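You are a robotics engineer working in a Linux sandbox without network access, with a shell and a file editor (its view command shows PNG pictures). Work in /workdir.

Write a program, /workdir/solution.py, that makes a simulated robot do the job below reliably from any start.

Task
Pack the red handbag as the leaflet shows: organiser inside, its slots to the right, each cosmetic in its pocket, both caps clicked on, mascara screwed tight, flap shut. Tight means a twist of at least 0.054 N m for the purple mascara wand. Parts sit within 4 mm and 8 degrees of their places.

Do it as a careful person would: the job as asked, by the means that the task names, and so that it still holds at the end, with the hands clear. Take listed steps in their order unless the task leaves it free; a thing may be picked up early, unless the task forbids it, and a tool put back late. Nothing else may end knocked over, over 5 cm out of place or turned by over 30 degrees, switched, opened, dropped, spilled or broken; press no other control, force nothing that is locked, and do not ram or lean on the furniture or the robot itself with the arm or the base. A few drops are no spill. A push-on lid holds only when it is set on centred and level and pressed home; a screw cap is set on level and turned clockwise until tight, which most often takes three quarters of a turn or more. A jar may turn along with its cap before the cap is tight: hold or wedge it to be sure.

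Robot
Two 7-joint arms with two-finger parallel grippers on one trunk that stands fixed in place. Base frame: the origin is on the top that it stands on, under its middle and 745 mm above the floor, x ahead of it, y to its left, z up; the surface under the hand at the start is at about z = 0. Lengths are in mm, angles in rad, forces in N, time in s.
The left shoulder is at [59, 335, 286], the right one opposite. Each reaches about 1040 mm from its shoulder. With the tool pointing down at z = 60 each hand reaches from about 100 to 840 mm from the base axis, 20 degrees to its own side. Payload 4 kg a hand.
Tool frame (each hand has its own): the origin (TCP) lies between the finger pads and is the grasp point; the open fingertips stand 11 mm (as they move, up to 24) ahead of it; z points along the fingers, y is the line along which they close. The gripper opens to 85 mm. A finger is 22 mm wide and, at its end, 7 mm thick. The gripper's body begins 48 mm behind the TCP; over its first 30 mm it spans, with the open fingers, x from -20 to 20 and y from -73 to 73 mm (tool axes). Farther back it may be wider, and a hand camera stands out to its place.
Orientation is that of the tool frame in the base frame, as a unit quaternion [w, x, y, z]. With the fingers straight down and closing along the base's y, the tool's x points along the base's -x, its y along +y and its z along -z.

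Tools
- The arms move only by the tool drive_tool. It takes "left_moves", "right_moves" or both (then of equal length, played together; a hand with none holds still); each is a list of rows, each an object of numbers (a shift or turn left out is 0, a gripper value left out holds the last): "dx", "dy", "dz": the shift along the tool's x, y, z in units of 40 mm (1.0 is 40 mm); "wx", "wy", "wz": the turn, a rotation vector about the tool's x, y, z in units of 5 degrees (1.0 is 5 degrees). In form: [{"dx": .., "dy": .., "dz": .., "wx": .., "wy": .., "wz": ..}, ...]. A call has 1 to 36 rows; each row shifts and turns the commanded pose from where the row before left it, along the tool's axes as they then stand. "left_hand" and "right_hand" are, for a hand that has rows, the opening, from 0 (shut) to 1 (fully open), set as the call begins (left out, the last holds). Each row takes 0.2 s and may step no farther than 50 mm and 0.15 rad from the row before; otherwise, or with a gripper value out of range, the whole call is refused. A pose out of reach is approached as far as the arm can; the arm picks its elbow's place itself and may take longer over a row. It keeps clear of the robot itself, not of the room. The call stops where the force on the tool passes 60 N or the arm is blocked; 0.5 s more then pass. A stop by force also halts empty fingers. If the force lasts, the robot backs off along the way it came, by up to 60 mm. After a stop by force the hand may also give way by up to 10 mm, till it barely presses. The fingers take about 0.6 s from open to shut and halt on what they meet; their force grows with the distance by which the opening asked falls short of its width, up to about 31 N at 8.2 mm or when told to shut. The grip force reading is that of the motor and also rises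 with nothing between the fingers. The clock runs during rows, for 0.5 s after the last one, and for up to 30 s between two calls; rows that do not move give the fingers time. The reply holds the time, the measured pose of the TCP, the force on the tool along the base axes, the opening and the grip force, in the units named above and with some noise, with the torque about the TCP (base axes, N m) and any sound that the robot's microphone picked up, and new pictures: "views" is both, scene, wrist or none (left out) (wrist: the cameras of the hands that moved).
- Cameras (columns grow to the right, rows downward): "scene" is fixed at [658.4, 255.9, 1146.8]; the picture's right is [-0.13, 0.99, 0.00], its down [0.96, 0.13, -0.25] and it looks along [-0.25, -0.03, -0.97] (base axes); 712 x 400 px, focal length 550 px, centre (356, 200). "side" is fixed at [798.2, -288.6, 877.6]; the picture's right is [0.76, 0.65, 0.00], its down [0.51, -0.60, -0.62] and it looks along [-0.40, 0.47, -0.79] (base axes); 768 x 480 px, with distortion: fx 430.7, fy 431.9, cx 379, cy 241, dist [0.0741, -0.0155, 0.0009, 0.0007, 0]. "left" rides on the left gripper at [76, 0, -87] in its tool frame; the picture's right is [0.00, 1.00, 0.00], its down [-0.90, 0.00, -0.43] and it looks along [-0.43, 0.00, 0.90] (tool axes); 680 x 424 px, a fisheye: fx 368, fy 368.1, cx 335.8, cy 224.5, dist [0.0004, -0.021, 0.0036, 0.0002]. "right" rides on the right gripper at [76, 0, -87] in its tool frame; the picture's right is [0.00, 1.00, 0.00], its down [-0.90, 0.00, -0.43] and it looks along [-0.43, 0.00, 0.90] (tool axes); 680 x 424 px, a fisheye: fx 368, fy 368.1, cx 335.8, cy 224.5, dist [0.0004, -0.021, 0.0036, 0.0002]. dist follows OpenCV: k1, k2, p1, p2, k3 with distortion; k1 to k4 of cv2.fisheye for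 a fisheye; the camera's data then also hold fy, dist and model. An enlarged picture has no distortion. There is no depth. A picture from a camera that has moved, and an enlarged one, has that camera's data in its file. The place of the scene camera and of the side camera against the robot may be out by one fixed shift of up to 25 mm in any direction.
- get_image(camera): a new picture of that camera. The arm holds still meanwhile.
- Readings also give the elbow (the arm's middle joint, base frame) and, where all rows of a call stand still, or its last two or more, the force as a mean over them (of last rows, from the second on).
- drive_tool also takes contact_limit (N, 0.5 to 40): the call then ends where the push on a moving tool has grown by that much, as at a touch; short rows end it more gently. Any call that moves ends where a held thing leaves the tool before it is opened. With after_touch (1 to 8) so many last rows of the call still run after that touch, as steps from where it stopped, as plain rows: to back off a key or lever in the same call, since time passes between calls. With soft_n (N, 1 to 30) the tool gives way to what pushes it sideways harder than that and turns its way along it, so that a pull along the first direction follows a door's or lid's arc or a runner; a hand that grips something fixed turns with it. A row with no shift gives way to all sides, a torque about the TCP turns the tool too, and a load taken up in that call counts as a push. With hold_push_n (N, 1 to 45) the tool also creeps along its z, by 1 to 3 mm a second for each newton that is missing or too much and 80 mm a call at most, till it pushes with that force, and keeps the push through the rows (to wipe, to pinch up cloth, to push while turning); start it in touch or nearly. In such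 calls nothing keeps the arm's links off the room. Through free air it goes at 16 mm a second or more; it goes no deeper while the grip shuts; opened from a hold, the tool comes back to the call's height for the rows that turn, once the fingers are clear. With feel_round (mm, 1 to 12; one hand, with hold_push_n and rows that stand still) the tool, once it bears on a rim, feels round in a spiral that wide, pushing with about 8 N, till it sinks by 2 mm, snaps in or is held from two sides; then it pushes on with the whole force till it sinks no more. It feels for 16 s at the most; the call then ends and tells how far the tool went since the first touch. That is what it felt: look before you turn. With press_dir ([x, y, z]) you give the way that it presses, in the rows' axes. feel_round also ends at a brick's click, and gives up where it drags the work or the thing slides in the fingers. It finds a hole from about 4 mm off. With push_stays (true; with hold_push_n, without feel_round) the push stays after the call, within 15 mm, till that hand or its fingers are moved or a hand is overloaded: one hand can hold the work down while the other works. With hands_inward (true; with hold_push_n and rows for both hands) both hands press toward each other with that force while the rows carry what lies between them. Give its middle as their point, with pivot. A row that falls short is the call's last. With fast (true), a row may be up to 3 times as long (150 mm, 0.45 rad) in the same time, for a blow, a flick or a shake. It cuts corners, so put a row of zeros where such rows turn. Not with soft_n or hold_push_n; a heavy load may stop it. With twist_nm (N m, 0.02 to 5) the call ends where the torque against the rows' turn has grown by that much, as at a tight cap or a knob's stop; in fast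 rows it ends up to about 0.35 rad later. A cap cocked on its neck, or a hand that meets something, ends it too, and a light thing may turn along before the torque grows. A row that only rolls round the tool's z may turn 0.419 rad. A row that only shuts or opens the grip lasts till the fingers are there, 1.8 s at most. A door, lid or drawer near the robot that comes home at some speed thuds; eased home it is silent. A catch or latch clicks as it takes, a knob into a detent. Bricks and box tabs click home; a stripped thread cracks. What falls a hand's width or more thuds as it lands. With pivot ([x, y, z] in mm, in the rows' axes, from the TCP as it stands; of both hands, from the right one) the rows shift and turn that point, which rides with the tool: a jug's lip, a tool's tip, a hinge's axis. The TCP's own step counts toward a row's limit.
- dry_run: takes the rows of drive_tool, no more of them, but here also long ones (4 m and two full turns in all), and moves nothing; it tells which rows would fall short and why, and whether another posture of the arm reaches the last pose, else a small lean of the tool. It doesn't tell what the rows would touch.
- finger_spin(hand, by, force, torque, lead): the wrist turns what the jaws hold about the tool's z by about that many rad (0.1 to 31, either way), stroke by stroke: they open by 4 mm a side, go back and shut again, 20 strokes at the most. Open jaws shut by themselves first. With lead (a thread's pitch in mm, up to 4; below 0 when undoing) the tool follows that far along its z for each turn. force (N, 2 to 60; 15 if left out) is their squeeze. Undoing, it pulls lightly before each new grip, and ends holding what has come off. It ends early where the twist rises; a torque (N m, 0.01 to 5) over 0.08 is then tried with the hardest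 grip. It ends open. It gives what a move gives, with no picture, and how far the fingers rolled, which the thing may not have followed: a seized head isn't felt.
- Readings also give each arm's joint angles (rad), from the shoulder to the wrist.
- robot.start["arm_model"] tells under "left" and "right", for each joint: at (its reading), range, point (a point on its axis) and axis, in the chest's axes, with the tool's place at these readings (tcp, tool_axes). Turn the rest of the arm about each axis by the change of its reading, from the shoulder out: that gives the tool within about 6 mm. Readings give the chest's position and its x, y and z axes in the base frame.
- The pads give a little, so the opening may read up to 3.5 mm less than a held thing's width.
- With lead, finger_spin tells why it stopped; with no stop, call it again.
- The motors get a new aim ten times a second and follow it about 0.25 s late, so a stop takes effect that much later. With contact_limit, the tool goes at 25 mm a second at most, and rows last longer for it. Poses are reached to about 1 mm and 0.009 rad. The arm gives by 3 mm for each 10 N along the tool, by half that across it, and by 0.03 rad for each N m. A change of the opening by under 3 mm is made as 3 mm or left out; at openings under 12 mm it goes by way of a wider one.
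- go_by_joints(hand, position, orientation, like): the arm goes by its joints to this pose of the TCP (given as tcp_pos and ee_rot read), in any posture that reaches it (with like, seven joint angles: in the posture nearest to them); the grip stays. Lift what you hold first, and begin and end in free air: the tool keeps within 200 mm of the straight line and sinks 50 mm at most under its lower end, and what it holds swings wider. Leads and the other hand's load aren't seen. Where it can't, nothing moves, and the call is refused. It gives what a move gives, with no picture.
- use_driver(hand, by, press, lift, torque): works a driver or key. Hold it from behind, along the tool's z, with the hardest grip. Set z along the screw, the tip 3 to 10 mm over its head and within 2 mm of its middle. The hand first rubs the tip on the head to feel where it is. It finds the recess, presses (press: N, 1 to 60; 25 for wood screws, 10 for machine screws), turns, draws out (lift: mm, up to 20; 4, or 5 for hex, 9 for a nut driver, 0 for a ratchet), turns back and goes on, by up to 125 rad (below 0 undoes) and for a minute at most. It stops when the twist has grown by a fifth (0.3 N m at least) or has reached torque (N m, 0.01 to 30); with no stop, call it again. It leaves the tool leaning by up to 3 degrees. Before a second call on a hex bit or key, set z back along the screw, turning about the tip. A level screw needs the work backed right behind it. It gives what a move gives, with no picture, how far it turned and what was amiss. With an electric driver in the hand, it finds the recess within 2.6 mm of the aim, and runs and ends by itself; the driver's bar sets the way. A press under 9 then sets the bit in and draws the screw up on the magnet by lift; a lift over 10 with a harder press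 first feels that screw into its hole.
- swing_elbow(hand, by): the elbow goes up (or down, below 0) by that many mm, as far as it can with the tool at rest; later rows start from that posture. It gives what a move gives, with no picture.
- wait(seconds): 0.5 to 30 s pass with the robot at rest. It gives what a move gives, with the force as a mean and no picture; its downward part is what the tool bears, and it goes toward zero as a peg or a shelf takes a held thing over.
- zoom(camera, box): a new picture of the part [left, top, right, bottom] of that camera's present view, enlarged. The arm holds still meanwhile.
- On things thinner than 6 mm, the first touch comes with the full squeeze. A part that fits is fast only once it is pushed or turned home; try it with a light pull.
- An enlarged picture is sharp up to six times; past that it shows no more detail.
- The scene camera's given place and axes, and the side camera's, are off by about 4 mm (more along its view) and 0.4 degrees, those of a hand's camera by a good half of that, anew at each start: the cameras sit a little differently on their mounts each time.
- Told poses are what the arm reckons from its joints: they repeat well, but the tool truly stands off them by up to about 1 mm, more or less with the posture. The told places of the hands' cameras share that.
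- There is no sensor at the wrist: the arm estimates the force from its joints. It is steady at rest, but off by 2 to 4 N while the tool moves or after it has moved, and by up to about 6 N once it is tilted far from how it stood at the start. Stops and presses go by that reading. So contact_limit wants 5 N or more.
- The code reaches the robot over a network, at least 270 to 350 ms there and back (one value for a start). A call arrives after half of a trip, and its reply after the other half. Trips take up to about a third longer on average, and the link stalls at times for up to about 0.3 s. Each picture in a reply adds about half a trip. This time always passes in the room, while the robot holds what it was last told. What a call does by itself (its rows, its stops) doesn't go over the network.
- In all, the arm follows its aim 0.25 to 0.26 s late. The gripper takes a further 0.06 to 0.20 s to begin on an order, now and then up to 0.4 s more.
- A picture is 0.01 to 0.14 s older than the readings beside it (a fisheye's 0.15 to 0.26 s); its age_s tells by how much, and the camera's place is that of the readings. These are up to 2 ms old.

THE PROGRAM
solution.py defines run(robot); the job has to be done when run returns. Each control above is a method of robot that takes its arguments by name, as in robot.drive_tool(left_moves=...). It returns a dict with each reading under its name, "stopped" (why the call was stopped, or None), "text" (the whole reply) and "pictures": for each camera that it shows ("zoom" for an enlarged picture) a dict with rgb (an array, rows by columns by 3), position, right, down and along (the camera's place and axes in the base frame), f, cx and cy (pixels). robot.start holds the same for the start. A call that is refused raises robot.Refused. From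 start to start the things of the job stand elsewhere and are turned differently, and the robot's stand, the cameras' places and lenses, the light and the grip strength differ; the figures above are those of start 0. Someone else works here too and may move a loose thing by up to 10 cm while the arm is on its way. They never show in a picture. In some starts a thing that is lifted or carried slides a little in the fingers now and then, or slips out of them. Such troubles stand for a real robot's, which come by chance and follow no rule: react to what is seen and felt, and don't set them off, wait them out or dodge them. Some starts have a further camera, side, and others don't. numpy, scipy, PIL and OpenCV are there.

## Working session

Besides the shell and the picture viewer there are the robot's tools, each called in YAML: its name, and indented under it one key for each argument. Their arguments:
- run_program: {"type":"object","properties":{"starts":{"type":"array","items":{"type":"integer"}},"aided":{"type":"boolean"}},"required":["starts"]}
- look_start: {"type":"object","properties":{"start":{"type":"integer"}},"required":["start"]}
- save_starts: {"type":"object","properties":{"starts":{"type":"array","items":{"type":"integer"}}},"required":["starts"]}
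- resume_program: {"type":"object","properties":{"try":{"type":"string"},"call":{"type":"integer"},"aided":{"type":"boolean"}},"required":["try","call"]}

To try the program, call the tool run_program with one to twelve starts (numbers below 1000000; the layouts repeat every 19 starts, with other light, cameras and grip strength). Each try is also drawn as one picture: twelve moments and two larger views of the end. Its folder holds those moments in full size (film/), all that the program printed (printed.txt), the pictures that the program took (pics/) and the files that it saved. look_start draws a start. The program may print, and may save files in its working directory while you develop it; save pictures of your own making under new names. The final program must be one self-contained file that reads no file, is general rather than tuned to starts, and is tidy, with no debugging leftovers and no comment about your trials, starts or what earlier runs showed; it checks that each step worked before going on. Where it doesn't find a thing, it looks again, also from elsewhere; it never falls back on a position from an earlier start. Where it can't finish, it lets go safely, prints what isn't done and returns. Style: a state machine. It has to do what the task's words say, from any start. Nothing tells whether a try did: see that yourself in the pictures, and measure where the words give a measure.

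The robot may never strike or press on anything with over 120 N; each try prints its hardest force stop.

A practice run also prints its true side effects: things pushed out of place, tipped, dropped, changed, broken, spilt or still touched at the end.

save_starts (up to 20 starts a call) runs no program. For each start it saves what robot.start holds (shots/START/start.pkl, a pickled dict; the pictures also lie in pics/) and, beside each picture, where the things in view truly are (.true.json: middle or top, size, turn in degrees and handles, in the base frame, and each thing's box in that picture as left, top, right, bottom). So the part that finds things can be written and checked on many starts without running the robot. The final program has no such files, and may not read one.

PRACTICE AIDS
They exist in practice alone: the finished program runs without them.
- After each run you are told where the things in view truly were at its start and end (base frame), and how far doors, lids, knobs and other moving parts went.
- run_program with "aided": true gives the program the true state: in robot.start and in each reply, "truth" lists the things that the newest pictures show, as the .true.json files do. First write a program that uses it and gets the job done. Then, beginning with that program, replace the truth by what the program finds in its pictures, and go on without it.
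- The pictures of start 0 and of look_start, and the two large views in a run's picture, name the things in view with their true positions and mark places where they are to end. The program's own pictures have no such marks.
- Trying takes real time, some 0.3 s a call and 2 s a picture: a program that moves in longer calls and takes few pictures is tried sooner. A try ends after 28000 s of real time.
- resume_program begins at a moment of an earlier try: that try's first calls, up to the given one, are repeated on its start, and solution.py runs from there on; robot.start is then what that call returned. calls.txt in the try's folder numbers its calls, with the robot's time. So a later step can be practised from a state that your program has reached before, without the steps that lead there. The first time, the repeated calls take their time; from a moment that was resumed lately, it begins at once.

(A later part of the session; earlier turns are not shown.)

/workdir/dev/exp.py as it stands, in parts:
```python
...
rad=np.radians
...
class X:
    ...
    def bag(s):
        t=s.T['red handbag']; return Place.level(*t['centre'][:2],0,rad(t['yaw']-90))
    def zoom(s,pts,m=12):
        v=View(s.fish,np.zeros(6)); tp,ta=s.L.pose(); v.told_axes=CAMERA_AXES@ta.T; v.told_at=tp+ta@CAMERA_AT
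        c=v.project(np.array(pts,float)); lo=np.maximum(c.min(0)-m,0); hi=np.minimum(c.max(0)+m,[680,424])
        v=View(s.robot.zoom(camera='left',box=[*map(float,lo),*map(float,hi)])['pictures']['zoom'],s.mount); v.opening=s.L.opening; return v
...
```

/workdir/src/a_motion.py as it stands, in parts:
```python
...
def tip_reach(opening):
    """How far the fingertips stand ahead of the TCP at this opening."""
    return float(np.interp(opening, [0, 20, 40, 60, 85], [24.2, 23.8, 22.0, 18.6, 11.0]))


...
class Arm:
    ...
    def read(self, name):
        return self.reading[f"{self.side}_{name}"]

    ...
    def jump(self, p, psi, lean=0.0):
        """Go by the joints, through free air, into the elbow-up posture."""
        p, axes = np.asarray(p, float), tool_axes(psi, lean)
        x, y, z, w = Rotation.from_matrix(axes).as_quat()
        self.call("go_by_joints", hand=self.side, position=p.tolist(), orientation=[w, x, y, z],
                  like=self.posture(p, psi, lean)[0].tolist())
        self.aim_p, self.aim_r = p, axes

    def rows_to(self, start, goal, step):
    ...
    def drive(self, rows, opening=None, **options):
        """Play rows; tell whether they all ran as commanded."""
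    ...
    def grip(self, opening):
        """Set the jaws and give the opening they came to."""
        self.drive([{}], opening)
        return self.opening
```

View /workdir/start0/pics/000_scene.png

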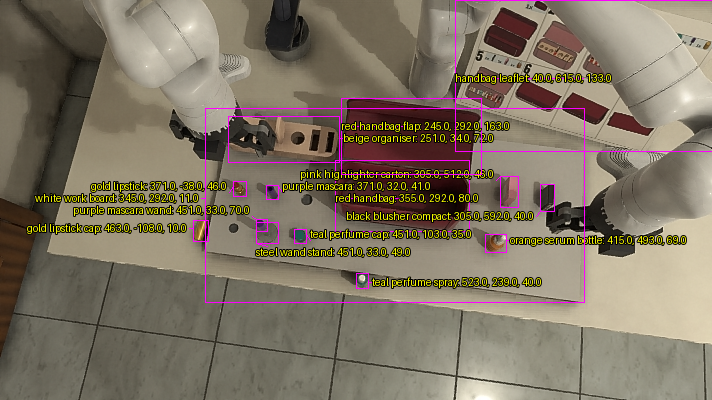

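View /workdir/start0/pics/000_side.png

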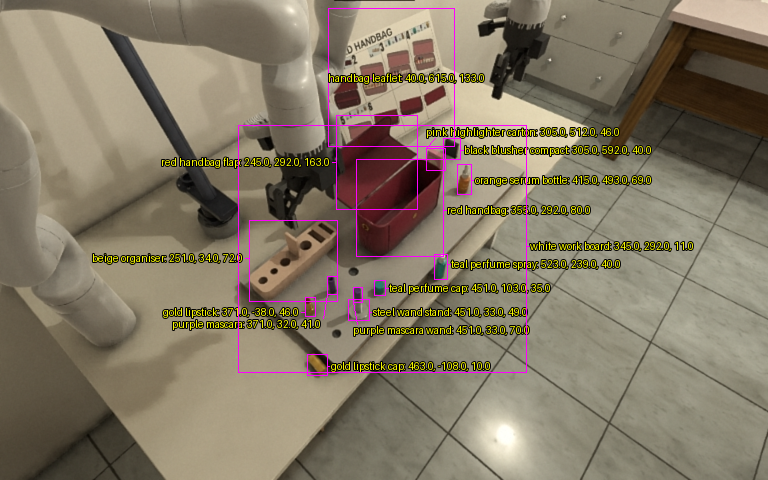

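```bash
cd /workdir; cat > solution.py <<'E'
exec(open('/workdir/dev/exp.py').read())
def run(robot):
    x=X(robot,[-0.539,-0.548,-2.41,0.00162,0.00022,-0.00017]); L=x.L
    x.robot.get_image(camera='side'); bag=x.bag(); bag.origin+=[-1.2,0,0]
    def st():
        v=x.robot.v; x.robot.v=False; r=x.robot.get_image(camera='side'); x.robot.v=v
        f=x.T['red handbag flap']; print('    flap',f['now'],f['handles'],'bag',x.T['red handbag']['centre'],r['text'][-200:] if 'heard' in r['text'] else '')
    psi=bag.yaw
    def at(a):
        rho=np.interp(a,[55,160,168],[116,106,114])
        return bag.out(HINGE+[rho*np.cos(rad(a))-11,0,rho*np.sin(rad(a))+tip_reach(50)])
    L.jump(at(168)+[0,0,130],psi); L.grip(50)
    L.go(at(168),step=25,settle=2)
    x.robot.get_image(camera='left')
    a=168
    for b in (160,152,144,132,120,108,96,84,76,72,68,64,60):
        rows=[];now=(L.aim_p,L.aim_r)
        for c in np.arange(a-2,b-1,-2):
            g=(at(c),L.aim_r); rows+=L.rows_to(now,g,10); now=g
        L.drive(rows+[{}]*2); L.aim_p=now[0]; a=b; print('polar',b); st()
    x.robot.wait(seconds=2); st()
    L.go(L.aim_p+[0,0,60]); st()
    x.robot.zoom(camera='side',box=[300,150,520,330])
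E
```

```text
(no output)
```

resume_program:
  try: "021_start17"
  call: 242
  aided: true

```text
start 17: the program ran to its end; ended at 516 s after 36 calls; force stops 0; side effects: none; picture: runs/024_start17/film.png
truly, at the start (base frame, mm): red handbag middle [348.0, 287.0, 80.0], turned 89.0 degrees; beige organiser middle [240.0, 30.0, 72.0], turned 89.0 degrees; gold lipstick middle [359.0, -43.0, 46.0], turned 89.0 degrees; purple mascara middle [360.0, 27.0, 41.0], turned 89.0 degrees; teal perfume spray middle [361.0, 97.0, 50.0], turned 89.0 degrees; orange serum bottle middle [411.0, 486.0, 69.0], turned 89.0 degrees; pink highlighter carton middle [301.0, 507.0, 46.0], turned 89.0 degrees; black blusher compact middle [302.0, 587.0, 40.0], turned 89.0 degrees; gold lipstick cap middle [439.0, -44.0, 31.0], turned 89.0 degrees; purple mascara wand middle [440.0, 26.0, 70.0], turned 89.0 degrees; teal perfume cap middle [441.0, 96.0, 35.0], turned 89.0 degrees; steel wand stand middle [440.0, 26.0, 49.0], turned 89.0 degrees; red handbag flap middle [238.0, 288.0, 163.0], turned to 172.0 degrees (shut 0.0, open 172.0); white work board middle [338.0, 287.0, 11.0], turned 89.0 degrees
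truly, at the end (base frame, mm): red handbag middle [350.0, 287.0, 80.0], turned 89.0 degrees; beige organiser middle [354.0, 286.0, 78.0], turned 89.0 degrees; gold lipstick middle [353.0, 189.0, 71.0], turned -91.0 degrees; purple mascara middle [353.0, 222.0, 66.0], turned -168.0 degrees; teal perfume spray middle [354.0, 254.0, 75.0], turned 179.0 degrees; orange serum bottle middle [355.0, 319.0, 82.0], turned 90.0 degrees; pink highlighter carton middle [355.0, 355.0, 71.0], turned 89.0 degrees; black blusher compact middle [356.0, 386.0, 65.0], turned 89.0 degrees; gold lipstick cap middle [353.0, 189.0, 90.0], turned 89.0 degrees; purple mascara wand middle [353.0, 222.0, 91.0], turned -168.0 degrees; teal perfume cap middle [354.0, 254.0, 108.0], turned 89.0 degrees; red handbag flap middle [317.0, 287.0, 207.0], turned to 90.7 degrees (shut 0.0, open 172.0); white work board middle [338.0, 287.0, 11.0], turned 89.0 degrees; steel wand stand middle [440.0, 26.0, 49.0], turned 89.0 degrees
truly, parts that move: red handbag flap turns from 0 (shut) to 172 (open) degrees: 172 at the start, 90.7 to 172 on the way, 90.7 at the end
ag [350.0, 287.0, 80.0] 
 #8 drive l 6  [197.7, 289.2, 209.8] F [-0.9, 1.0, -0.9] M [0.02, -0.09, -0.05] op 50.4 0.1   t 482.0
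polar 152
    flap 172.0 [[211.0, 289.0, 216.0]] bag [350.0, 287.0, 80.0] 
 #10 drive l 6  [204.3, 289.6, 223.1] F [-3.0, -1.8, -1.3] M [0.23, -0.23, 0.09] op 50.4 0.0   t 484.5
polar 144
    flap 169.0 [[215.0, 289.0, 221.0]] bag [350.0, 287.0, 79.0] 
 #12 drive l 8  [219.0, 289.5, 240.8] F [-0.8, 0.5, -1.0] M [0.05, -0.19, 0.1] op 50.4 0.1   t 487.4
polar 132
    flap 158.0 [[232.0, 289.0, 236.0]] bag [350.0, 287.0, 80.0] 
 #14 drive l 8  [236.6, 289.2, 255.0] F [-2.7, 2.1, 1.4] M [-0.04, -0.2, 0.11] op 50.4 0.4   t 490.4
polar 120
    flap 147.2 [[251.0, 288.0, 248.0]] bag [350.0, 287.0, 79.0] 
 #16 drive l 8  [257.0, 288.6, 265.0] F [-2.8, 1.4, 0.1] M [-0.01, -0.37, 0.05] op 50.4 0.0   t 493.3
polar 108
    flap 136.2 [[273.0, 288.0, 256.0]] bag [350.0, 287.0, 79.0] 
 #18 drive l 8  [279.4, 288.2, 271.5] F [-1.6, -0.6, 0.8] M [0.22, -0.31, -0.01] op 50.4 0.0   t 496.2
polar 96
    flap 125.3 [[295.0, 288.0, 260.0]] bag [350.0, 287.0, 79.0] 
 #20 drive l 8  [303.5, 287.7, 272.1] F [-0.7, -0.4, 0.2] M [0.13, -0.22, -0.08] op 50.4 0.1   t 499.1
polar 84
    flap 113.4 [[320.0, 287.0, 259.0]] bag [350.0, 287.0, 80.0] 
 #22 drive l 6  [319.4, 287.4, 270.3] F [-1.3, 0.1, -1.1] M [0.01, -0.17, 0.02] op 50.4 0.1   t 501.6
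polar 76
    flap 106.0 [[335.0, 287.0, 256.0]] bag [350.0, 287.0, 80.0] 
 #24 drive l 4  [326.7, 287.7, 268.6] F [-1.7, -0.5, -0.7] M [0.19, -0.21, 0.06] op 50.4 0.0   t 503.7
polar 72
    flap 102.6 [[342.0, 287.0, 254.0]] bag [350.0, 287.0, 80.0] 
 #26 drive l 4  [334.3, 287.3, 265.7] F [-1.8, 0.3, 1.2] M [0.11, -0.21, 0.11] op 50.4 0.0   t 505.8
polar 68
    flap 98.3 [[351.0, 287.0, 250.0]] bag [350.0, 287.0, 80.0] 
 #28 drive l 4  [341.5, 287.5, 263.2] F [-1.2, -1.0, 0.4] M [0.27, -0.26, 0.07] op 50.4 0.0   t 507.9
polar 64
    flap 94.8 [[357.0, 287.0, 247.0]] bag [350.0, 287.0, 80.0] 
 #30 drive l 4  [348.9, 286.4, 259.7] F [-1.4, 0.0, 0.2] M [0.14, -0.19, 0.06] op 50.4 0.0   t 510.0
polar 60
    flap 90.7 [[365.0, 287.0, 243.0]] bag [350.0, 287.0, 80.0] 
 #32 wait l 0 {'seconds': 2} [348.9, 286.5, 259.7] F [-1.3, -0.1, 0.0] M [0.15, -0.18, 0.06] op 50.4 0.0   t 513.3
    flap 90.7 [[365.0, 287.0, 243.0]] bag [350.0, 287.0, 80.0] 
 #34 drive l 2  [349.2, 286.8, 319.4] F [0.4, 1.0, -1.9] M [0.01, 0.13, 0.21] op 50.4 0.0   t 515.0
    flap 90.7 [[365.0, 287.0, 243.0]] bag [350.0, 287.0, 80.0] 
 #36 shot 17 side
```

```bash
cd /workdir; cat > solution.py <<'E'
exec(open('/workdir/dev/exp.py').read())
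def run(robot):
    x=X(robot,[-0.539,-0.548,-2.41,0.00162,0.00022,-0.00017]); L=x.L
    x.robot.get_image(camera='side'); bag=x.bag(); bag.origin+=[-1.2,0,0]
    def st():
        v=x.robot.v; x.robot.v=False; r=x.robot.get_image(camera='side'); x.robot.v=v
        f=x.T['red handbag flap']; print('    flap',f['now'],f['handles'],'bag',x.T['red handbag']['centre'],r['text'][-200:] if 'heard' in r['text'] else '')
    psi=bag.yaw
    def at(a):
        u=98.8+11*abs(np.cos(rad(a))); v=np.interp(a,[55,90,172],[62,44,26])
        return bag.out(HINGE+[u*np.cos(rad(a))+v*np.sin(rad(a)),0,u*np.sin(rad(a))-v*np.cos(rad(a))+tip_reach(50)])
    L.jump(at(176)+[0,0,130],psi); L.grip(50)
    L.go(at(176),step=25,settle=2)
    a=176
    for b in (130,90,86,82,78,74,70,66,62,58):
        rows=[];now=(L.aim_p,L.aim_r)
        for c in np.arange(a-2,b-1,-2):
            g=(at(c),L.aim_r); rows+=L.rows_to(now,g,10); now=g
        L.drive(rows+[{}]*2); L.aim_p=now[0]; a=b; print('want',b); st()
    x.robot.wait(seconds=2); st()
    L.go(L.aim_p+[0,0,60]); st()
    x.robot.zoom(camera='side',box=[300,150,520,330])
E
```

```text
(no output)
```

resume_program:
  try: "021_start17"
  call: 242
  aided: true

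```text
start 17: the program ran to its end; ended at 511 s after 29 calls; force stops 0; side effects: none; picture: runs/025_start17/film.png
truly, at the start (base frame, mm): red handbag middle [348.0, 287.0, 80.0], turned 89.0 degrees; beige organiser middle [240.0, 30.0, 72.0], turned 89.0 degrees; gold lipstick middle [359.0, -43.0, 46.0], turned 89.0 degrees; purple mascara middle [360.0, 27.0, 41.0], turned 89.0 degrees; teal perfume spray middle [361.0, 97.0, 50.0], turned 89.0 degrees; orange serum bottle middle [411.0, 486.0, 69.0], turned 89.0 degrees; pink highlighter carton middle [301.0, 507.0, 46.0], turned 89.0 degrees; black blusher compact middle [302.0, 587.0, 40.0], turned 89.0 degrees; gold lipstick cap middle [439.0, -44.0, 31.0], turned 89.0 degrees; purple mascara wand middle [440.0, 26.0, 70.0], turned 89.0 degrees; teal perfume cap middle [441.0, 96.0, 35.0], turned 89.0 degrees; steel wand stand middle [440.0, 26.0, 49.0], turned 89.0 degrees; red handbag flap middle [238.0, 288.0, 163.0], turned to 172.0 degrees (shut 0.0, open 172.0); white work board middle [338.0, 287.0, 11.0], turned 89.0 degrees
truly, at the end (base frame, mm): red handbag middle [350.0, 287.0, 80.0], turned 89.0 degrees; beige organiser middle [354.0, 286.0, 78.0], turned 89.0 degrees; orange serum bottle middle [355.0, 319.0, 82.0], turned 90.0 degrees; pink highlighter carton middle [355.0, 355.0, 71.0], turned 89.0 degrees; black blusher compact middle [356.0, 386.0, 65.0], turned 89.0 degrees; gold lipstick cap middle [353.0, 189.0, 90.0], turned 89.0 degrees; purple mascara wand middle [353.0, 222.0, 91.0], turned -168.0 degrees; teal perfume cap middle [354.0, 254.0, 108.0], turned 89.0 degrees; red handbag flap middle [370.0, 287.0, 126.0], turned to -0.0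 degrees (shut 0.0, open 172.0); white work board middle [338.0, 287.0, 11.0], turned 89.0 degrees; steel wand stand middle [440.0, 26.0, 49.0], turned 89.0 degrees
truly, parts that move: red handbag flap turns from 0 (shut) to 172 (open) degrees: 172 at the start, -0 to 172 on the way, -0 at the end
 #1 shot 0 side
 #2 go_by l 0  [195.3, 289.7, 323.4] F [-0.3, 0.8, -1.7] M [0.15, -0.03, -0.08] op 85.3 0.1   t 473.0
 #3 drive l 1 {'left_hand': 0.5882352941176471} [195.3, 289.6, 323.3] F [-0.2, 0.9, -1.6] M [0.14, -0.02, -0.08] op 50.4 0.1   t 474.5
 #4 drive l 8  [194.9, 289.5, 194.0] F [0.7, 0.3, 0.0] M [0.22, 0.08, 0.16] op 50.4 0.1   t 476.9
 #5 drive l 25  [261.3, 288.4, 263.8] F [-0.7, 0.7, -0.2] M [0.13, -0.18, -0.12] op 50.4 0.4   t 482.7
want 130
    flap 131.3 [[283.0, 288.0, 258.0]] bag [350.0, 287.0, 80.0] 
 #7 drive l 22  [346.8, 287.6, 259.4] F [-1.5, -0.1, 0.6] M [0.14, -0.3, 0.31] op 50.4 0.0   t 488.4
want 90
    flap 90.7 [[365.0, 287.0, 243.0]] bag [350.0, 287.0, 80.0] 
 #9 drive l 4  [355.7, 287.1, 255.8] F [-1.4, 1.4, 0.5] M [-0.12, -0.1, 0.31] op 50.4 0.2   t 490.5
want 86
    flap -0.0 [[406.0, 286.0, 78.0]] bag [350.0, 287.0, 80.0] 
 #11 drive l 4  [363.9, 287.0, 253.1] F [-2.0, 1.4, 0.7] M [-0.14, -0.24, 0.23] op 50.4 0.0   t 492.6
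want 82
    flap -0.0 [[406.0, 286.0, 78.0]] bag [350.0, 287.0, 80.0] 
 #13 drive l 4  [373.0, 286.8, 249.2] F [-0.9, 0.0, 1.3] M [-0.03, -0.21, 0.24] op 50.4 0.0   t 494.8
want 78
    flap -0.0 [[406.0, 286.0, 78.0]] bag [350.0, 287.0, 80.0] 
 #15 drive l 4  [381.0, 286.7, 243.7] F [-1.5, -0.4, -0.5] M [0.19, -0.26, 0.17] op 50.4 0.1   t 496.8
want 74
    flap -0.0 [[406.0, 286.0, 78.0]] bag [350.0, 287.0, 80.0] 
 #17 drive l 4  [389.0, 286.4, 238.0] F [-0.9, -0.9, 0.9] M [0.26, -0.13, 0.07] op 50.4 0.2   t 499.0
want 70
    flap -0.0 [[406.0, 286.0, 78.0]] bag [350.0, 287.0, 80.0] 
 #19 drive l 4  [396.7, 286.2, 231.9] F [-0.3, 0.5, 0.2] M [0.0, 0.03, 0.16] op 50.4 0.0   t 501.1
want 66
    flap -0.0 [[406.0, 286.0, 78.0]] bag [350.0, 287.0, 80.0] 
 #21 drive l 4  [403.0, 286.0, 225.0] F [-0.4, -0.4, 0.5] M [0.33, -0.07, 0.26] op 50.4 0.0   t 503.2
want 62
    flap -0.0 [[406.0, 286.0, 78.0]] bag [350.0, 287.0, 80.0] 
 #23 drive l 4  [409.4, 285.5, 217.4] F [-1.1, 0.9, 1.0] M [0.14, -0.1, 0.27] op 50.4 0.1   t 505.4
want 58
    flap -0.0 [[406.0, 286.0, 78.0]] bag [350.0, 287.0, 80.0] 
 #25 wait l 0 {'seconds': 2} [409.4, 285.5, 217.5] F [-1.1, 0.9, 0.9] M [0.14, -0.11, 0.27] op 50.4 0.0   t 508.6
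    flap -0.0 [[406.0, 286.0, 78.0]] bag [350.0, 287.0, 80.0] 
 #27 drive l 2  [409.4, 286.3, 277.0] F [0.3, -0.8, -0.6] M [0.39, 0.08, 0.08] op 50.4 0.2   t 510.4
    flap -0.0 [[406.0, 286.0, 78.0]] bag [350.0, 287.0, 80.0] 
 #29 shot 13 side
```

```bash
cd /workdir; cut -c1-200 runs/025_start17/printed.txt
```

```text
 #1 shot 0 side
 #2 go_by l 0  [195.3, 289.7, 323.4] F [-0.3, 0.8, -1.7] M [0.15, -0.03, -0.08] op 85.3 0.1   t 473.0
 #3 drive l 1 {'left_hand': 0.5882352941176471} [195.3, 289.6, 323.3] F [-0.2, 0.9, -1.6] M [0.14, -0.02, -0.08] op 50.4 0.1   t 474.5
 #4 drive l 8  [194.9, 289.5, 194.0] F [0.7, 0.3, 0.0] M [0.22, 0.08, 0.16] op 50.4 0.1   t 476.9
 #5 drive l 25  [261.3, 288.4, 263.8] F [-0.7, 0.7, -0.2] M [0.13, -0.18, -0.12] op 50.4 0.4   t 482.7
want 130
    flap 131.3 [[283.0, 288.0, 258.0]] bag [350.0, 287.0, 80.0] 
 #7 drive l 22  [346.8, 287.6, 259.4] F [-1.5, -0.1, 0.6] M [0.14, -0.3, 0.31] op 50.4 0.0   t 488.4
want 90
    flap 90.7 [[365.0, 287.0, 243.0]] bag [350.0, 287.0, 80.0] 
 #9 drive l 4  [355.7, 287.1, 255.8] F [-1.4, 1.4, 0.5] M [-0.12, -0.1, 0.31] op 50.4 0.2   t 490.5
want 86
    flap -0.0 [[406.0, 286.0, 78.0]] bag [350.0, 287.0, 80.0] 
 #11 drive l 4  [363.9, 287.0, 253.1] F [-2.0, 1.4, 0.7] M [-0.14, -0.24, 0.23] op 50.4 0.0   t 492.6
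want 82
    flap -0.0 [[406.0, 286.0, 78.0]] bag [350.0, 287.0, 80.0] 
 #13 drive l 4  [373.0, 286.8, 249.2] F [-0.9, 0.0, 1.3] M [-0.03, -0.21, 0.24] op 50.4 0.0   t 494.8
want 78
    flap -0.0 [[406.0, 286.0, 78.0]] bag [350.0, 287.0, 80.0] 
 #15 drive l 4  [381.0, 286.7, 243.7] F [-1.5, -0.4, -0.5] M [0.19, -0.26, 0.17] op 50.4 0.1   t 496.8
want 74
    flap -0.0 [[406.0, 286.0, 78.0]] bag [350.0, 287.0, 80.0] 
 #17 drive l 4  [389.0, 286.4, 238.0] F [-0.9, -0.9, 0.9] M [0.26, -0.13, 0.07] op 50.4 0.2   t 499.0
want 70
    flap -0.0 [[406.0, 286.0, 78.0]] bag [350.0, 287.0, 80.0] 
 #19 drive l 4  [396.7, 286.2, 231.9] F [-0.3, 0.5, 0.2] M [0.0, 0.03, 0.16] op 50.4 0.0   t 501.1
want 66
    flap -0.0 [[406.0, 286.0, 78.0]] bag [350.0, 287.0, 80.0] 
 #21 drive l 4  [403.0, 286.0, 225.0] F [-0.4, -0.4, 0.5] M [0.33, -0.07, 0.26] op 50.4 0.0   t 503.2
want 62
    flap -0.0 [[406.0, 286.0, 78.0]] bag [350.0, 287.0, 80.0] 
 #23 drive l 4  [409.4, 285.5, 217.4] F [-1.1, 0.9, 1.0] M [0.14, -0.1, 0.27] op 50.4 0.1   t 505.4
want 58
    flap -0.0 [[406.0, 286.0, 78.0]] bag [350.0, 287.0, 80.0] 
 #25 wait l 0 {'seconds': 2} [409.4, 285.5, 217.5] F [-1.1, 0.9, 0.9] M [0.14, -0.11, 0.27] op 50.4 0.0   t 508.6
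    flap -0.0 [[406.0, 286.0, 78.0]] bag [350.0, 287.0, 80.0] 
 #27 drive l 2  [409.4, 286.3, 277.0] F [0.3, -0.8, -0.6] M [0.39, 0.08, 0.08] op 50.4 0.2   t 510.4
    flap -0.0 [[406.0, 286.0, 78.0]] bag [350.0, 287.0, 80.0] 
 #29 shot 13 side
```

```bash
cd /workdir; for r in 010 011 012; do echo "#### $r"; cat runs/${r}_*/solution.py; done; grep -v "^ #" runs/010_*/printed.txt | cut -c1-200 | head -60
```

```text
#### 010
exec(open('/workdir/dev/exp.py').read())
def run(robot):
    x=X(robot); L=x.L
    x.R.jump([330,-400,400],0.); L.jump([330,290,330],0.)
    bag=x.bag(); V=[]
    for psi in (0,-1.5,-2.9):
        o=x.true(ORGANISER); x.travel(at_height(o.origin-40*heading(psi),230),psi,230,settle=2); V.append(x.zoom(corners(ORGANISER,o)))
    o,sh=fit_place(V,ORGANISER,o,[3,3,0,0,0,.03],x.screen,(6,4,2,1,.6),[3,3,3,.006,.006,.006]); print('org',o.origin,o.yaw,sh,list(x.mount))
    x.travel(at_height(o.origin,190),o.yaw,230,opening=30,settle=2)
    o=x.true(ORGANISER); v=x.zoom(corners(ORGANISER,o)); o,sh=fit_place([v],ORGANISER,o,[3,3,0,0,0,.03],x.screen); print('org',o.origin,o.yaw,sh)
    L.go(o.out([0,0,96]),tool_axes(o.yaw),step=20,settle=2); L.grip(0)
    rel=Place(L.aim_p,L.aim_r).inverse()@o
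    x.travel(at_height(bag.origin,260),bag.yaw,310,settle=2)
    h=Place(*L.pose())@rel
    v=x.zoom(corners(ORGANISER,h)); h2,sh=fit_place([v],ORGANISER,h,[3,1,3,.01,.05,.01],x.screen); print('held',h.within(h2.origin),np.degrees(unrot(h.axes.T@h2.axes)),sh)
    B=Bag(); b2,sh=fit_place([v],B,bag,[3,3,0,0,0,.02],x.screen); print('bag',b2.origin,b2.yaw,sh); x.draw(v,(ORGANISER,h2),(B,b2))
    L.go(at_height(bag.origin,140),step=25); L.go(at_height(bag.origin,105),step=4,contact_limit=6); print(L.pose()[0][2]-96)
    L.grip(30); L.go(at_height(bag.origin,230),step=30,settle=2)
    x.tell(ORGANISER)
    o=x.true(ORGANISER); v=x.zoom(corners(ORGANISER,o)); o,sh=fit_place([v],ORGANISER,o,[3,3,3,0,0,.03],x.screen); print('org',o.origin,o.yaw,sh); x.draw(v,(ORGANISER,o))
    for th in (PERFUME,MASCARA,LIPSTICK):
        t=x.true(th); psi=bag.yaw if th is PERFUME else bag.yaw-rad(90)
        w=th.width_at(th.grip+4)
        x.travel(at_height(t.origin,150),psi,230,opening=w+14,settle=2)
        v=x.zoom(corners(th,t)); t,sh=fit_place([v],th,t,[3,3,0,0,0,0],x.screen); print(th.name,t.origin,sh); x.draw(v,(th,t))
        L.go(t.out([0,0,th.grip+23.7]),step=20,settle=2); L.grip(0)
        rel=Place(L.aim_p,L.aim_r).inverse()@t
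        goal=o.out([0,POCKETS[th],DECK]); psi=o.yaw+rad(90); up=th.grip+23.7
        x.travel(goal+[0,0,up+25],psi,260,settle=3)
        h=Place(*L.pose())@rel
        v=x.zoom(np.r_[corners(th,h),o.out([[-30,-116,DECK],[30,-116,DECK],[30,-15,DECK],[-30,-15,DECK]])])
        h2,sh=fit_place([v],th,h,[1,1,1,.02,.02,0],x.screen); print('held',h2.origin-h.origin,np.degrees(unrot(h2.axes@h.axes.T)),sh)
        o2,sh=fit_place([v],ORGANISER,o,[2,2,0.5,0,0,.005],x.screen,(2,1,.6)); print('org',o2.origin,o2.yaw,sh); x.draw(v,(ORGANISER,o2),(th,h2))
        d=o2.out([0,POCKETS[th],DECK])-h2.origin; print('shift',d)
        L.go(L.aim_p+[d[0],d[1],d[2]+4],step=15,settle=2)
        L.go(at_height(L.aim_p,93+23.7),step=3,contact_limit=6)
        L.grip(w+5); L.go(at_height(L.aim_p,200),step=25); x.tell(th,ORGANISER)
#### 011
exec(open('/workdir/dev/exp.py').read())
def run(robot):
    x=X(robot,[-0.539,-0.548,-2.41,0.00162,0.00022,-0.00017]); L=x.L
    x.robot.get_image(camera='scene'); x.robot.get_image(camera='side')
    o=Place.level(349.8,287.3,28.1,-0.0157)
    bag=x.bag()
    for cap,th,seat,side in ((PERFUME_CAP,PERFUME,56,90),(LIPSTICK_CAP,LIPSTICK,34,90)):
        t=x.true(cap); psi=bag.yaw+rad(90) if cap is PERFUME_CAP else bag.yaw+rad(90)
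        w=cap.width_at(cap.grip)
        x.travel(at_height(t.origin,140),psi,230,opening=w+14,settle=2)
        v=x.zoom(corners(cap,t)); t,sh=fit_place([v],cap,t,[3,3,0,0,0,0],x.screen); print(cap.name,t.origin,sh); x.draw(v,(cap,t))
        L.go(t.out([0,0,cap.grip+23.7]),step=20,settle=2); L.grip(0)
        rel=Place(L.aim_p,L.aim_r).inverse()@t
        b=Place(o.out([0,POCKETS[th],7]),o.axes); psi=o.yaw+rad(side); up=cap.grip+23.7
        x.travel(b.origin+[0,0,th.length+up+15],psi,250,settle=3)
        h=Place(*L.pose())@rel
        v=x.zoom(np.r_[corners(cap,h),corners(th,b)])
        h2,sh=fit_place([v],cap,h,[1,1,1,.02,.02,0],x.screen); print('held',h2.origin-h.origin,np.degrees(unrot(h2.axes@h.axes.T)),sh)
        b2,sh=fit_place([v],th,b,[2,2,0.2,0.01,0.01,0],x.screen,(2,1,.6)); print('body',b2.origin,np.degrees(unrot(b2.axes@b.axes.T)),sh); x.draw(v,(th,b2),(cap,h2))
        d=b2.out([0,0,th.length])-h2.origin; print('shift',d)
        L.go(L.aim_p+[d[0],d[1],d[2]+3],step=15,settle=2)
        L.go(at_height(L.aim_p,b.origin[2]+seat+up-3),step=3,contact_limit=6); print('bottom at',L.pose()[0][2]-up-b.origin[2])
        x.zoom(np.r_[corners(cap,h),corners(th,b)])
        for k in range(5):
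            L.go(L.aim_p-[0,0,1.5],step=3,settle=3); print('bottom at',L.pose()[0][2]-up-b.origin[2])
            if 'click' in L.heard.lower() or abs(L.read('contact_force')[2])>25: break
        x.tell(cap,th)
        L.grip(w+8); L.go(at_height(L.aim_p,200),step=25); x.tell(cap,th,ORGANISER)
        x.zoom(np.r_[corners(cap,h),corners(th,b)])
#### 012
exec(open('/workdir/dev/exp.py').read())
def run(robot):
    x=X(robot,[-0.539,-0.548,-2.41,0.00162,0.00022,-0.00017]); L=x.L
    x.robot.get_image(camera='scene'); x.robot.get_image(camera='side')
    o=Place.level(349.8,287.3,28.1,-0.0157)
    bag=x.bag()
    L.jump([400,100,260],rad(90))
    cap,th=WAND,MASCARA; cap.grip=69
    t=x.true(cap); psi=bag.yaw+rad(90)
    w=16
    x.travel(at_height(t.origin,170),psi,230,opening=w+14,settle=2)
    v=x.zoom(corners(cap,t)); t,sh=fit_place([v],cap,t,[3,3,1,0,0,0],x.screen); print(cap.name,t.origin,sh); x.draw(v,(cap,t))
    L.go(t.out([0,0,cap.grip+23.7]),step=20,settle=2); L.grip(0)
    rel=Place(L.aim_p,L.aim_r).inverse()@t
    b=Place(o.out([0,POCKETS[th],7]),o.axes); psi=o.yaw-rad(90); up=cap.grip+23.7
    L.go(L.aim_p+[0,0,60],step=15)
    x.travel(b.origin+[0,0,th.length+up+25],psi,270,settle=3)
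    h=Place(*L.pose())@rel
    v=x.zoom(np.r_[corners(cap,h),corners(th,b)])
    h2,sh=fit_place([v],cap,h,[1,1,1,.02,.02,0],x.screen); print('held',h2.origin-h.origin,np.degrees(unrot(h2.axes@h.axes.T)),sh)
    b2,sh=fit_place([v],th,b,[2,2,0.2,0.01,0.01,0],x.screen,(2,1,.6)); print('body',b2.origin,np.degrees(unrot(b2.axes@b.axes.T)),sh); x.draw(v,(th,b2),(cap,h2))
    d=b2.out([0,0,th.length])-h2.origin; print('shift',d)
    L.go(L.aim_p+[d[0],d[1],d[2]+3],step=15,settle=2)
    x.zoom(np.r_[corners(cap,h),corners(th,b)])
    L.go(at_height(L.aim_p,b.origin[2]+up+5),step=3,contact_limit=6); print('bottom at',L.pose()[0][2]-up-b.origin[2])
    x.zoom(np.r_[corners(cap,h),corners(th,b)])
    x.tell(cap,th)
    for k in range(3):
        r=L.call('finger_spin',hand='left',by=3.0,force=20,torque=0.07,lead=2.0); print(r['text'])
        x.tell(cap,th,ORGANISER)
        x.zoom(np.r_[corners(cap,h),corners(th,b)])
org [239.36  30.97  22.  ] -0.011022751402354723 0.951073985680191 [np.float64(-0.5390777509898748), np.float64(-0.54846353050658), np.float64(-2.4106419250834117), np.float64(0.0016239111432463508), 
org [239.08  30.84  22.  ] -0.011275121224304411 0.9638157894736842
held [ 0.21  0.54 -0.25] [0.14 0.29 0.09] 0.9668874172185431
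bag [348. 287.   0.] -0.017453292519943295 0.0
28.400000000000006
TRUE {'name': 'beige organiser', 'centre': [351.0, 287.0, 78.0], 'size': [232.0, 66.0, 100.0], 'yaw': 89.0, 'tilt': 0, 'foot_top_z': [28.0, 128.0]}
org [349.3  286.9   28.15] -0.015659602434151213 0.9046052631578947
perfume [360.47  97.29  10.  ] 0.6146788990825688
held [ 0.23  0.21 -0.31] [-0.39 -0.53 -0.  ] 0.7349397590361446
org [349.72 287.16  28.14] -0.015586103878901367 0.056451612903225805
shift [  0.23  -0.64 -25.23]
TRUE {'name': 'teal perfume spray', 'centre': [350.0, 255.0, 75.0], 'size': [23.0, 23.0, 80.0], 'yaw': 179.0, 'tilt': 0, 'foot_top_z': [35.0, 115.0]}
TRUE {'name': 'beige organiser', 'centre': [351.0, 287.0, 78.0], 'size': [232.0, 66.0, 100.0], 'yaw': 89.0, 'tilt': 0, 'foot_top_z': [28.0, 128.0]}
mascara [359.12  28.06  10.  ] 0.6
held [-0.35  0.01  0.  ] [-0.03  0.06 -0.  ] 0.4897959183673469
org [350.08 287.18  28.14] -0.015763746102760063 0.2391304347826087
shift [  1.18  -0.44 -25.27]
TRUE {'name': 'purple mascara', 'centre': [350.0, 224.0, 66.0], 'size': [16.0, 16.0, 62.0], 'yaw': -91.0, 'tilt': 0, 'foot_top_z': [35.0, 97.0]}
TRUE {'name': 'beige organiser', 'centre': [351.0, 287.0, 78.0], 'size': [232.0, 66.0, 100.0], 'yaw': 89.0, 'tilt': 0, 'foot_top_z': [28.0, 128.0]}
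lipstick [358.23 -41.92  10.  ] 0.65625
held [-0.52  0.52 -0.23] [ 0.11  0.22 -0.  ] 0.8103448275862069
org [349.88 287.93  28.32] -0.015763314782630624 0.45569620253164556
shift [  0.22   0.84 -24.63]
TRUE {'name': 'gold lipstick', 'centre': [349.0, 191.0, 71.0], 'size': [19.0, 19.0, 71.0], 'yaw': -91.0, 'tilt': 0, 'foot_top_z': [35.0, 106.0]}
TRUE {'name': 'beige organiser', 'centre': [351.0, 287.0, 78.0], 'size': [232.0, 66.0, 100.0], 'yaw': 89.0, 'tilt': 0, 'foot_top_z': [28.0, 128.0]}
```

```bash
cd /workdir; for r in 015 020 021; do echo "#### $r"; cat runs/${r}_*/solution.py; done; cut -c1-210 runs/015_*/printed.txt | head -50
```

```text
#### 015
exec(open('/workdir/dev/exp.py').read())
def run(robot):
    x=X(robot,[-0.539,-0.548,-2.41,0.00162,0.00022,-0.00017]); L=x.L
    def st():
        v=x.robot.v; x.robot.v=False; x.robot.get_image(camera='left'); x.robot.v=v
        w,m,o=x.T['purple mascara wand'],x.T['purple mascara'],x.T['beige organiser']
        print('   wand',w['centre'],w['yaw'],w['tilt'],w['foot_top_z'],'tube',m['yaw'],m['centre'],'rel',(m['yaw']-w['yaw'])%360,'org',o['centre'],o['yaw'],'j7',L.read('joint angles')[6],'tcp',L.pose()[0],'F',L.read('contact_force'))
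    st(); x.robot.v=False
    home=np.array([349.4,223.6,145.5])
    def roll(deg,n,**k): return L.drive([{'wz':deg/5/n}]*n,**k)
    def unload():
        f=L.read('contact_force')[2]; L.drive([{'dz':-(f*0.32+1)/40},{},{}])
    def rewind(deg):
        L.grip(24); L.drive([{'dz':-2/40},{},{}]); roll(-deg,12); L.drive([{}]*2)
        for k in range(2):
            p,a=L.pose(); d=a.T@(home-p)/40; L.drive([dict(dx=d[0],dy=d[1],dz=d[2]),{},{}])
        L.grip(0)
    for stroke in range(5):
        rewind(150 if stroke==0 else 260)
        L.drive([{}]*4,hold_push_n=8)
        roll(260,14,hold_push_n=8); st(); unload()
    for f in (4,8,12,16,20,0):
        rewind(260)
        M=[]
        if f: L.drive([{}]*4,hold_push_n=f)
        else: L.grip(24)
        for k in range(13):
            roll(20,2,**({'hold_push_n':f} if f else {})); M.append(L.read('moment')[2])
            if 'heard' in L.heard: print(extra(L.reading))
            if k in(5,12): st()
        print('F',f,'M',M,np.mean(M)); unload(); st()
    L.grip(24); st()
#### 020
exec(open('/workdir/dev/exp.py').read())
def run(robot):
    x=X(robot,[-0.539,-0.548,-2.41,0.00162,0.00022,-0.00017]); L=x.L
    def st():
        v=x.robot.v; x.robot.v=False; x.robot.get_image(camera='left'); x.robot.v=v
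        w,m,o=x.T['purple mascara wand'],x.T['purple mascara'],x.T['beige organiser']
        print('   wand',w['centre'],w['yaw'],w['tilt'],w['foot_top_z'],'tube',m['yaw'],m['centre'],m['tilt'],'rel',(m['yaw']-w['yaw'])%360,'org',o['centre'],o['yaw'],o['tilt'],'tcp',L.pose()[0],'F',L.read('contact_force'),'M',L.read('moment'),extra(L.reading))
    st(); x.robot.v=False
    def roll(deg,n,**k): return L.drive([{'wz':deg/5/n}]*n,**k)
    def shift(v,**k):
        d=L.pose()[1].T@np.array(v,float)/40/3; L.drive([dict(dx=d[0],dy=d[1],dz=d[2])]*3+[{},{}],**k)
    shift([0,0,20]); L.grip(0)
    roll(-240,12); L.drive([{}]*2)
    for k in range(2): shift(np.array([349.4,223.4,159])-L.pose()[0])
    st()
    for F in (15,20,25,30,35):
        L.drive([{}]*6,hold_push_n=F); st()
        for k in range(2): roll(22,3,hold_push_n=F); st()
    shift([0,0,25]); st()
#### 021
exec(open('/workdir/dev/exp.py').read())
def run(robot):
    x=X(robot,[-0.539,-0.548,-2.41,0.00162,0.00022,-0.00017]); L=x.L
    L.drive([{'dz':-1}]*2+[{},{}]); L.jump([350,300,300],0.)
    x.robot.get_image(camera='scene'); x.robot.get_image(camera='side')
    bag=x.bag(); o=x.true(ORGANISER)
    x.travel(at_height(o.origin+[0,20,0],220),bag.yaw+rad(90),250,opening=60,settle=2)
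    v=x.zoom(corners(ORGANISER,o)); o,sh=fit_place([v],ORGANISER,o,[3,3,0.3,0,0,.03],x.screen); print('org',o.origin,o.yaw,sh); x.draw(v,(ORGANISER,o))
    for th,turn,w,grip,off in ((COMPACT,90,44,47,-5),(CARTON,0,16,54,0),(SERUM,90,19,57,0)):
        t=x.true(th); psi=bag.yaw+rad(turn); up=grip+tip_reach(w)
        x.travel(at_height(t.origin,165),psi,250,opening=w+14,settle=2)
        v=x.zoom(corners(th,t)); t,sh=fit_place([v],th,t,[3,3,0,0,0,0.02 if th is not SERUM else 0],x.screen); print(th.name,t.origin,t.yaw,sh); x.draw(v,(th,t))
        L.go(t.out([0,off,up]),step=20,settle=2); L.grip(0)
        rel=Place(L.aim_p,L.aim_r).inverse()@t
        L.go(L.aim_p+[0,0,25],step=10)
        goal=o.out([0,POCKETS[th]+off,DECK]); psi=o.yaw+rad(turn)
        x.travel(goal+[0,0,up+20],psi,270,settle=3)
        h=Place(*L.pose())@rel
        v=x.zoom(np.r_[corners(th,h),o.out([[-30,116,DECK],[30,116,DECK],[30,15,DECK],[-30,15,DECK]])])
        h2,sh=fit_place([v],th,h,[1,1,1,.02,.02,.02 if th is not SERUM else 0],x.screen); print('held',h2.origin-h.origin,np.degrees(unrot(h2.axes@h.axes.T)),sh)
        o2,sh=fit_place([v],ORGANISER,o,[2,2,0.3,0,0,.005],x.screen,(2,1,.6)); print('org',o2.origin,o2.yaw,sh); x.draw(v,(ORGANISER,o2),(th,h2))
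        d=o2.out([0,POCKETS[th],DECK])-h2.origin; print('shift',d)
        L.go(L.aim_p+[d[0],d[1],d[2]+4],step=15,settle=2)
        L.go(at_height(L.aim_p,97+tip_reach(w)),step=3,contact_limit=6)
        L.grip(w+3.5); L.go(at_height(L.aim_p,200),step=25); x.tell(th,ORGANISER)
    x.travel([200,290,330],0.,330,opening=85); x.robot.get_image(camera='left')
    print(x.T['red handbag flap'],x.T['red handbag'])
    x.travel([250,200,300],rad(130),300); x.robot.get_image(camera='left')
    x.robot.zoom(camera='side',box=[300,150,520,330])
   wand [350.0, 222.0, 95.0] -91.0 0 [54.0, 137.0] tube -91.0 [350.0, 223.0, 66.0] rel 0.0 org [351.0, 287.0, 78.0] 89.0 j7 1.044 tcp [349.8 223.7 146.6] F [-0.9, -0.4, 0.9]
   wand [351.0, 223.0, 94.0] 10.0 1 [52.0, 136.0] tube -96.0 [351.0, 223.0, 66.0] rel 254.0 org [352.0, 287.0, 78.0] 89.0 j7 2.601 tcp [350.6 222.3 144. ] F [-0.3, -1.3, 6.5]
   wand [350.0, 224.0, 93.0] 109.0 2 [51.0, 135.0] tube -104.0 [351.0, 224.0, 66.0] rel 147.0 org [352.0, 287.0, 78.0] 89.0 j7 3.075 tcp [349.9 223.7 143.2] F [1.2, 0.9, 7.6]
   wand [350.0, 223.0, 92.0] -150.0 1 [50.0, 134.0] tube -110.0 [350.0, 223.0, 66.0] rel 40.0 org [352.0, 287.0, 78.0] 89.0 j7 3.074 tcp [350.3 223.  143.3] F [-0.3, 1.9, 5.4]
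   wand [351.0, 224.0, 91.0] -50.0 0 [49.0, 132.0] tube -117.0 [351.0, 224.0, 66.0] rel 293.0 org [352.0, 287.0, 78.0] 89.0 j7 3.077 tcp [350.3 224.2 143.1] F [-0.8, 1.2, 6.8]
   wand [350.0, 223.0, 91.0] 52.0 1 [49.0, 132.0] tube 35.0 [350.0, 223.0, 66.0] rel 343.0 org [352.0, 287.0, 78.0] 89.0 j7 3.077 tcp [350.2 223.4 143.3] F [-1.0, 1.5, 5.8]
   wand [350.0, 223.0, 91.0] -68.0 1 [49.0, 132.0] tube -85.0 [350.0, 223.0, 66.0] rel 343.0 org [351.0, 287.0, 78.0] 89.0 j7 1.169 tcp [350.  222.8 145.6] F [-1.1, 0.0, 1.8]
   wand [351.0, 223.0, 91.0] 152.0 0 [49.0, 132.0] tube 135.0 [351.0, 223.0, 66.0] rel 343.0 org [353.0, 288.0, 78.0] 88.0 j7 3.068 tcp [349.7 223.5 145.3] F [1.1, 2.7, 1.9]
F 4 M [0.08, 0.06, 0.07, 0.14, -0.09, 0.13, 0.22, -0.05, 0.01, 0.25, 0.17, 0.0, 0.22] 0.09307692307692308
   wand [351.0, 223.0, 91.0] 152.0 0 [49.0, 132.0] tube 135.0 [351.0, 223.0, 66.0] rel 343.0 org [353.0, 288.0, 78.0] 88.0 j7 3.051 tcp [349.7 223.4 145.4] F [0.4, 0.9, -0.3]
   wand [351.0, 223.0, 91.0] 33.0 1 [49.0, 132.0] tube 16.0 [351.0, 223.0, 66.0] rel 343.0 org [353.0, 288.0, 78.0] 88.0 j7 1.124 tcp [350.7 223.6 145.2] F [0.5, 0.5, 8.9]
   wand [351.0, 223.0, 91.0] -104.0 1 [49.0, 132.0] tube -121.0 [351.0, 223.0, 66.0] rel 343.0 org [353.0, 288.0, 78.0] 88.0 j7 3.074 tcp [350.4 223.1 144.4] F [0.1, 0.6, 6.8]
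F 8 M [0.15, 0.19, 0.12, 0.28, 0.29, 0.22, 0.23, 0.3, 0.31, 0.02, 0.13, -0.11, -0.05] 0.16
   wand [350.0, 223.0, 91.0] -104.0 0 [49.0, 132.0] tube -121.0 [350.0, 223.0, 66.0] rel 343.0 org [353.0, 288.0, 78.0] 88.0 j7 3.056 tcp [349.4 223.  144.6] F [0.2, -0.4, -0.1]
   wand [351.0, 223.0, 90.0] 137.0 1 [49.0, 132.0] tube 124.0 [351.0, 224.0, 66.0] rel 347.0 org [353.0, 288.0, 78.0] 88.0 j7 1.122 tcp [351.1 222.9 143.8] F [1.2, 0.2, 10.7]
   wand [352.0, 223.0, 90.0] -2.0 1 [49.0, 132.0] tube -16.0 [352.0, 223.0, 66.0] rel 346.0 org [353.0, 288.0, 78.0] 88.0 j7 3.077 tcp [350.8 223.4 142.9] F [0.2, 0.7, 11.9]
F 12 M [0.11, 0.03, 0.19, -0.06, 0.09, 0.14, 0.01, 0.13, 0.0, 0.24, 0.18, 0.25, 0.17] 0.11384615384615385
   wand [351.0, 224.0, 91.0] -2.0 1 [49.0, 132.0] tube -15.0 [351.0, 224.0, 66.0] rel 347.0 org [353.0, 288.0, 78.0] 88.0 j7 3.063 tcp [349.8 224.4 143.5] F [0.3, -1.2, 0.0]
   wand [352.0, 222.0, 90.0] -114.0 2 [48.0, 132.0] tube -123.0 [352.0, 223.0, 66.0] rel 351.0 org [353.0, 287.0, 78.0] 88.0 j7 1.152 tcp [351.1 223.3 141.7] F [-1.3, 0.0, 14.7]
   wand [350.0, 223.0, 90.0] 108.0 2 [49.0, 132.0] tube 99.0 [351.0, 223.0, 66.0] rel 351.0 org [353.0, 287.0, 78.0] 88.0 j7 3.079 tcp [351. 223. 141.] F [0.8, 0.2, 13.0]
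F 16 M [0.1, 0.07, 0.0, 0.19, 0.12, -0.11, 0.07, 0.09, 0.1, 0.05, 0.06, -0.03, 0.08] 0.06076923076923076
   wand [349.0, 223.0, 91.0] 108.0 2 [49.0, 133.0] tube 98.0 [350.0, 223.0, 66.0] rel 350.0 org [353.0, 287.0, 78.0] 88.0 j7 3.082 tcp [349.5 223.7 141.5] F [2.6, -1.2, 1.8]
   wand [352.0, 222.0, 90.0] 17.0 1 [49.0, 132.0] tube 11.0 [352.0, 223.0, 66.0] rel 354.0 org [353.0, 287.0, 78.0] 88.0 j7 1.286 tcp [351.2 222.9 136. ] F [-0.8, 1.0, 17.9]
   wand [352.0, 222.0, 90.0] -117.0 0 [49.0, 132.0] tube -118.0 [352.0, 222.0, 66.0] rel 359.0 org [353.0, 287.0, 78.0] 88.0 j7 3.067 tcp [351.7 222.2 134.2] F [0.2, 0.4, 17.1]
F 20 M [0.26, 0.14, 0.11, 0.22, 0.19, 0.12, 0.17, 0.29, 0.18, -0.04, 0.05, 0.0, 0.17] 0.14307692307692307
   wand [351.0, 222.0, 91.0] -117.0 0 [49.0, 132.0] tube -118.0 [351.0, 222.0, 66.0] rel 359.0 org [353.0, 287.0, 78.0] 88.0 j7 3.079 tcp [350.6 223.  134.6] F [-0.1, 0.1, 3.7]
   wand [350.0, 223.0, 91.0] -117.0 0 [49.0, 132.0] tube -118.0 [350.0, 223.0, 66.0] rel 359.0 org [353.0, 287.0, 78.0] 88.0 j7 1.147 tcp [349.2 223.2 145.1] F [0.9, -0.4, 0.3]
   wand [350.0, 223.0, 91.0] -117.0 0 [49.0, 132.0] tube -118.0 [350.0, 223.0, 66.0] rel 359.0 org [353.0, 287.0, 78.0] 88.0 j7 3.06 tcp [349.8 223.5 145.1] F [-0.4, -0.2, 0.1]
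F 0 M [-0.04, 0.04, 0.13, 0.1, 0.18, 0.1, 0.11, 0.02, 0.12, 0.03, -0.09, 0.18, 0.31] 0.09153846153846155
   wand [350.0, 223.0, 91.0] -117.0 0 [49.0, 132.0] tube -118.0 [350.0, 223.0, 66.0] rel 359.0 org [353.0, 287.0, 78.0] 88.0 j7 3.061 tcp [349.6 223.3 146. ] F [-0.2, 0.0, -0.5]
   wand [350.0, 223.0, 91.0] -117.0 0 [49.0, 132.0] tube -118.0 [350.0, 223.0, 66.0] rel 359.0 org [353.0, 287.0, 78.0] 88.0 j7 3.061 tcp [349.6 223.3 146. ] F [-0.2, 0.0, -0.5]
```

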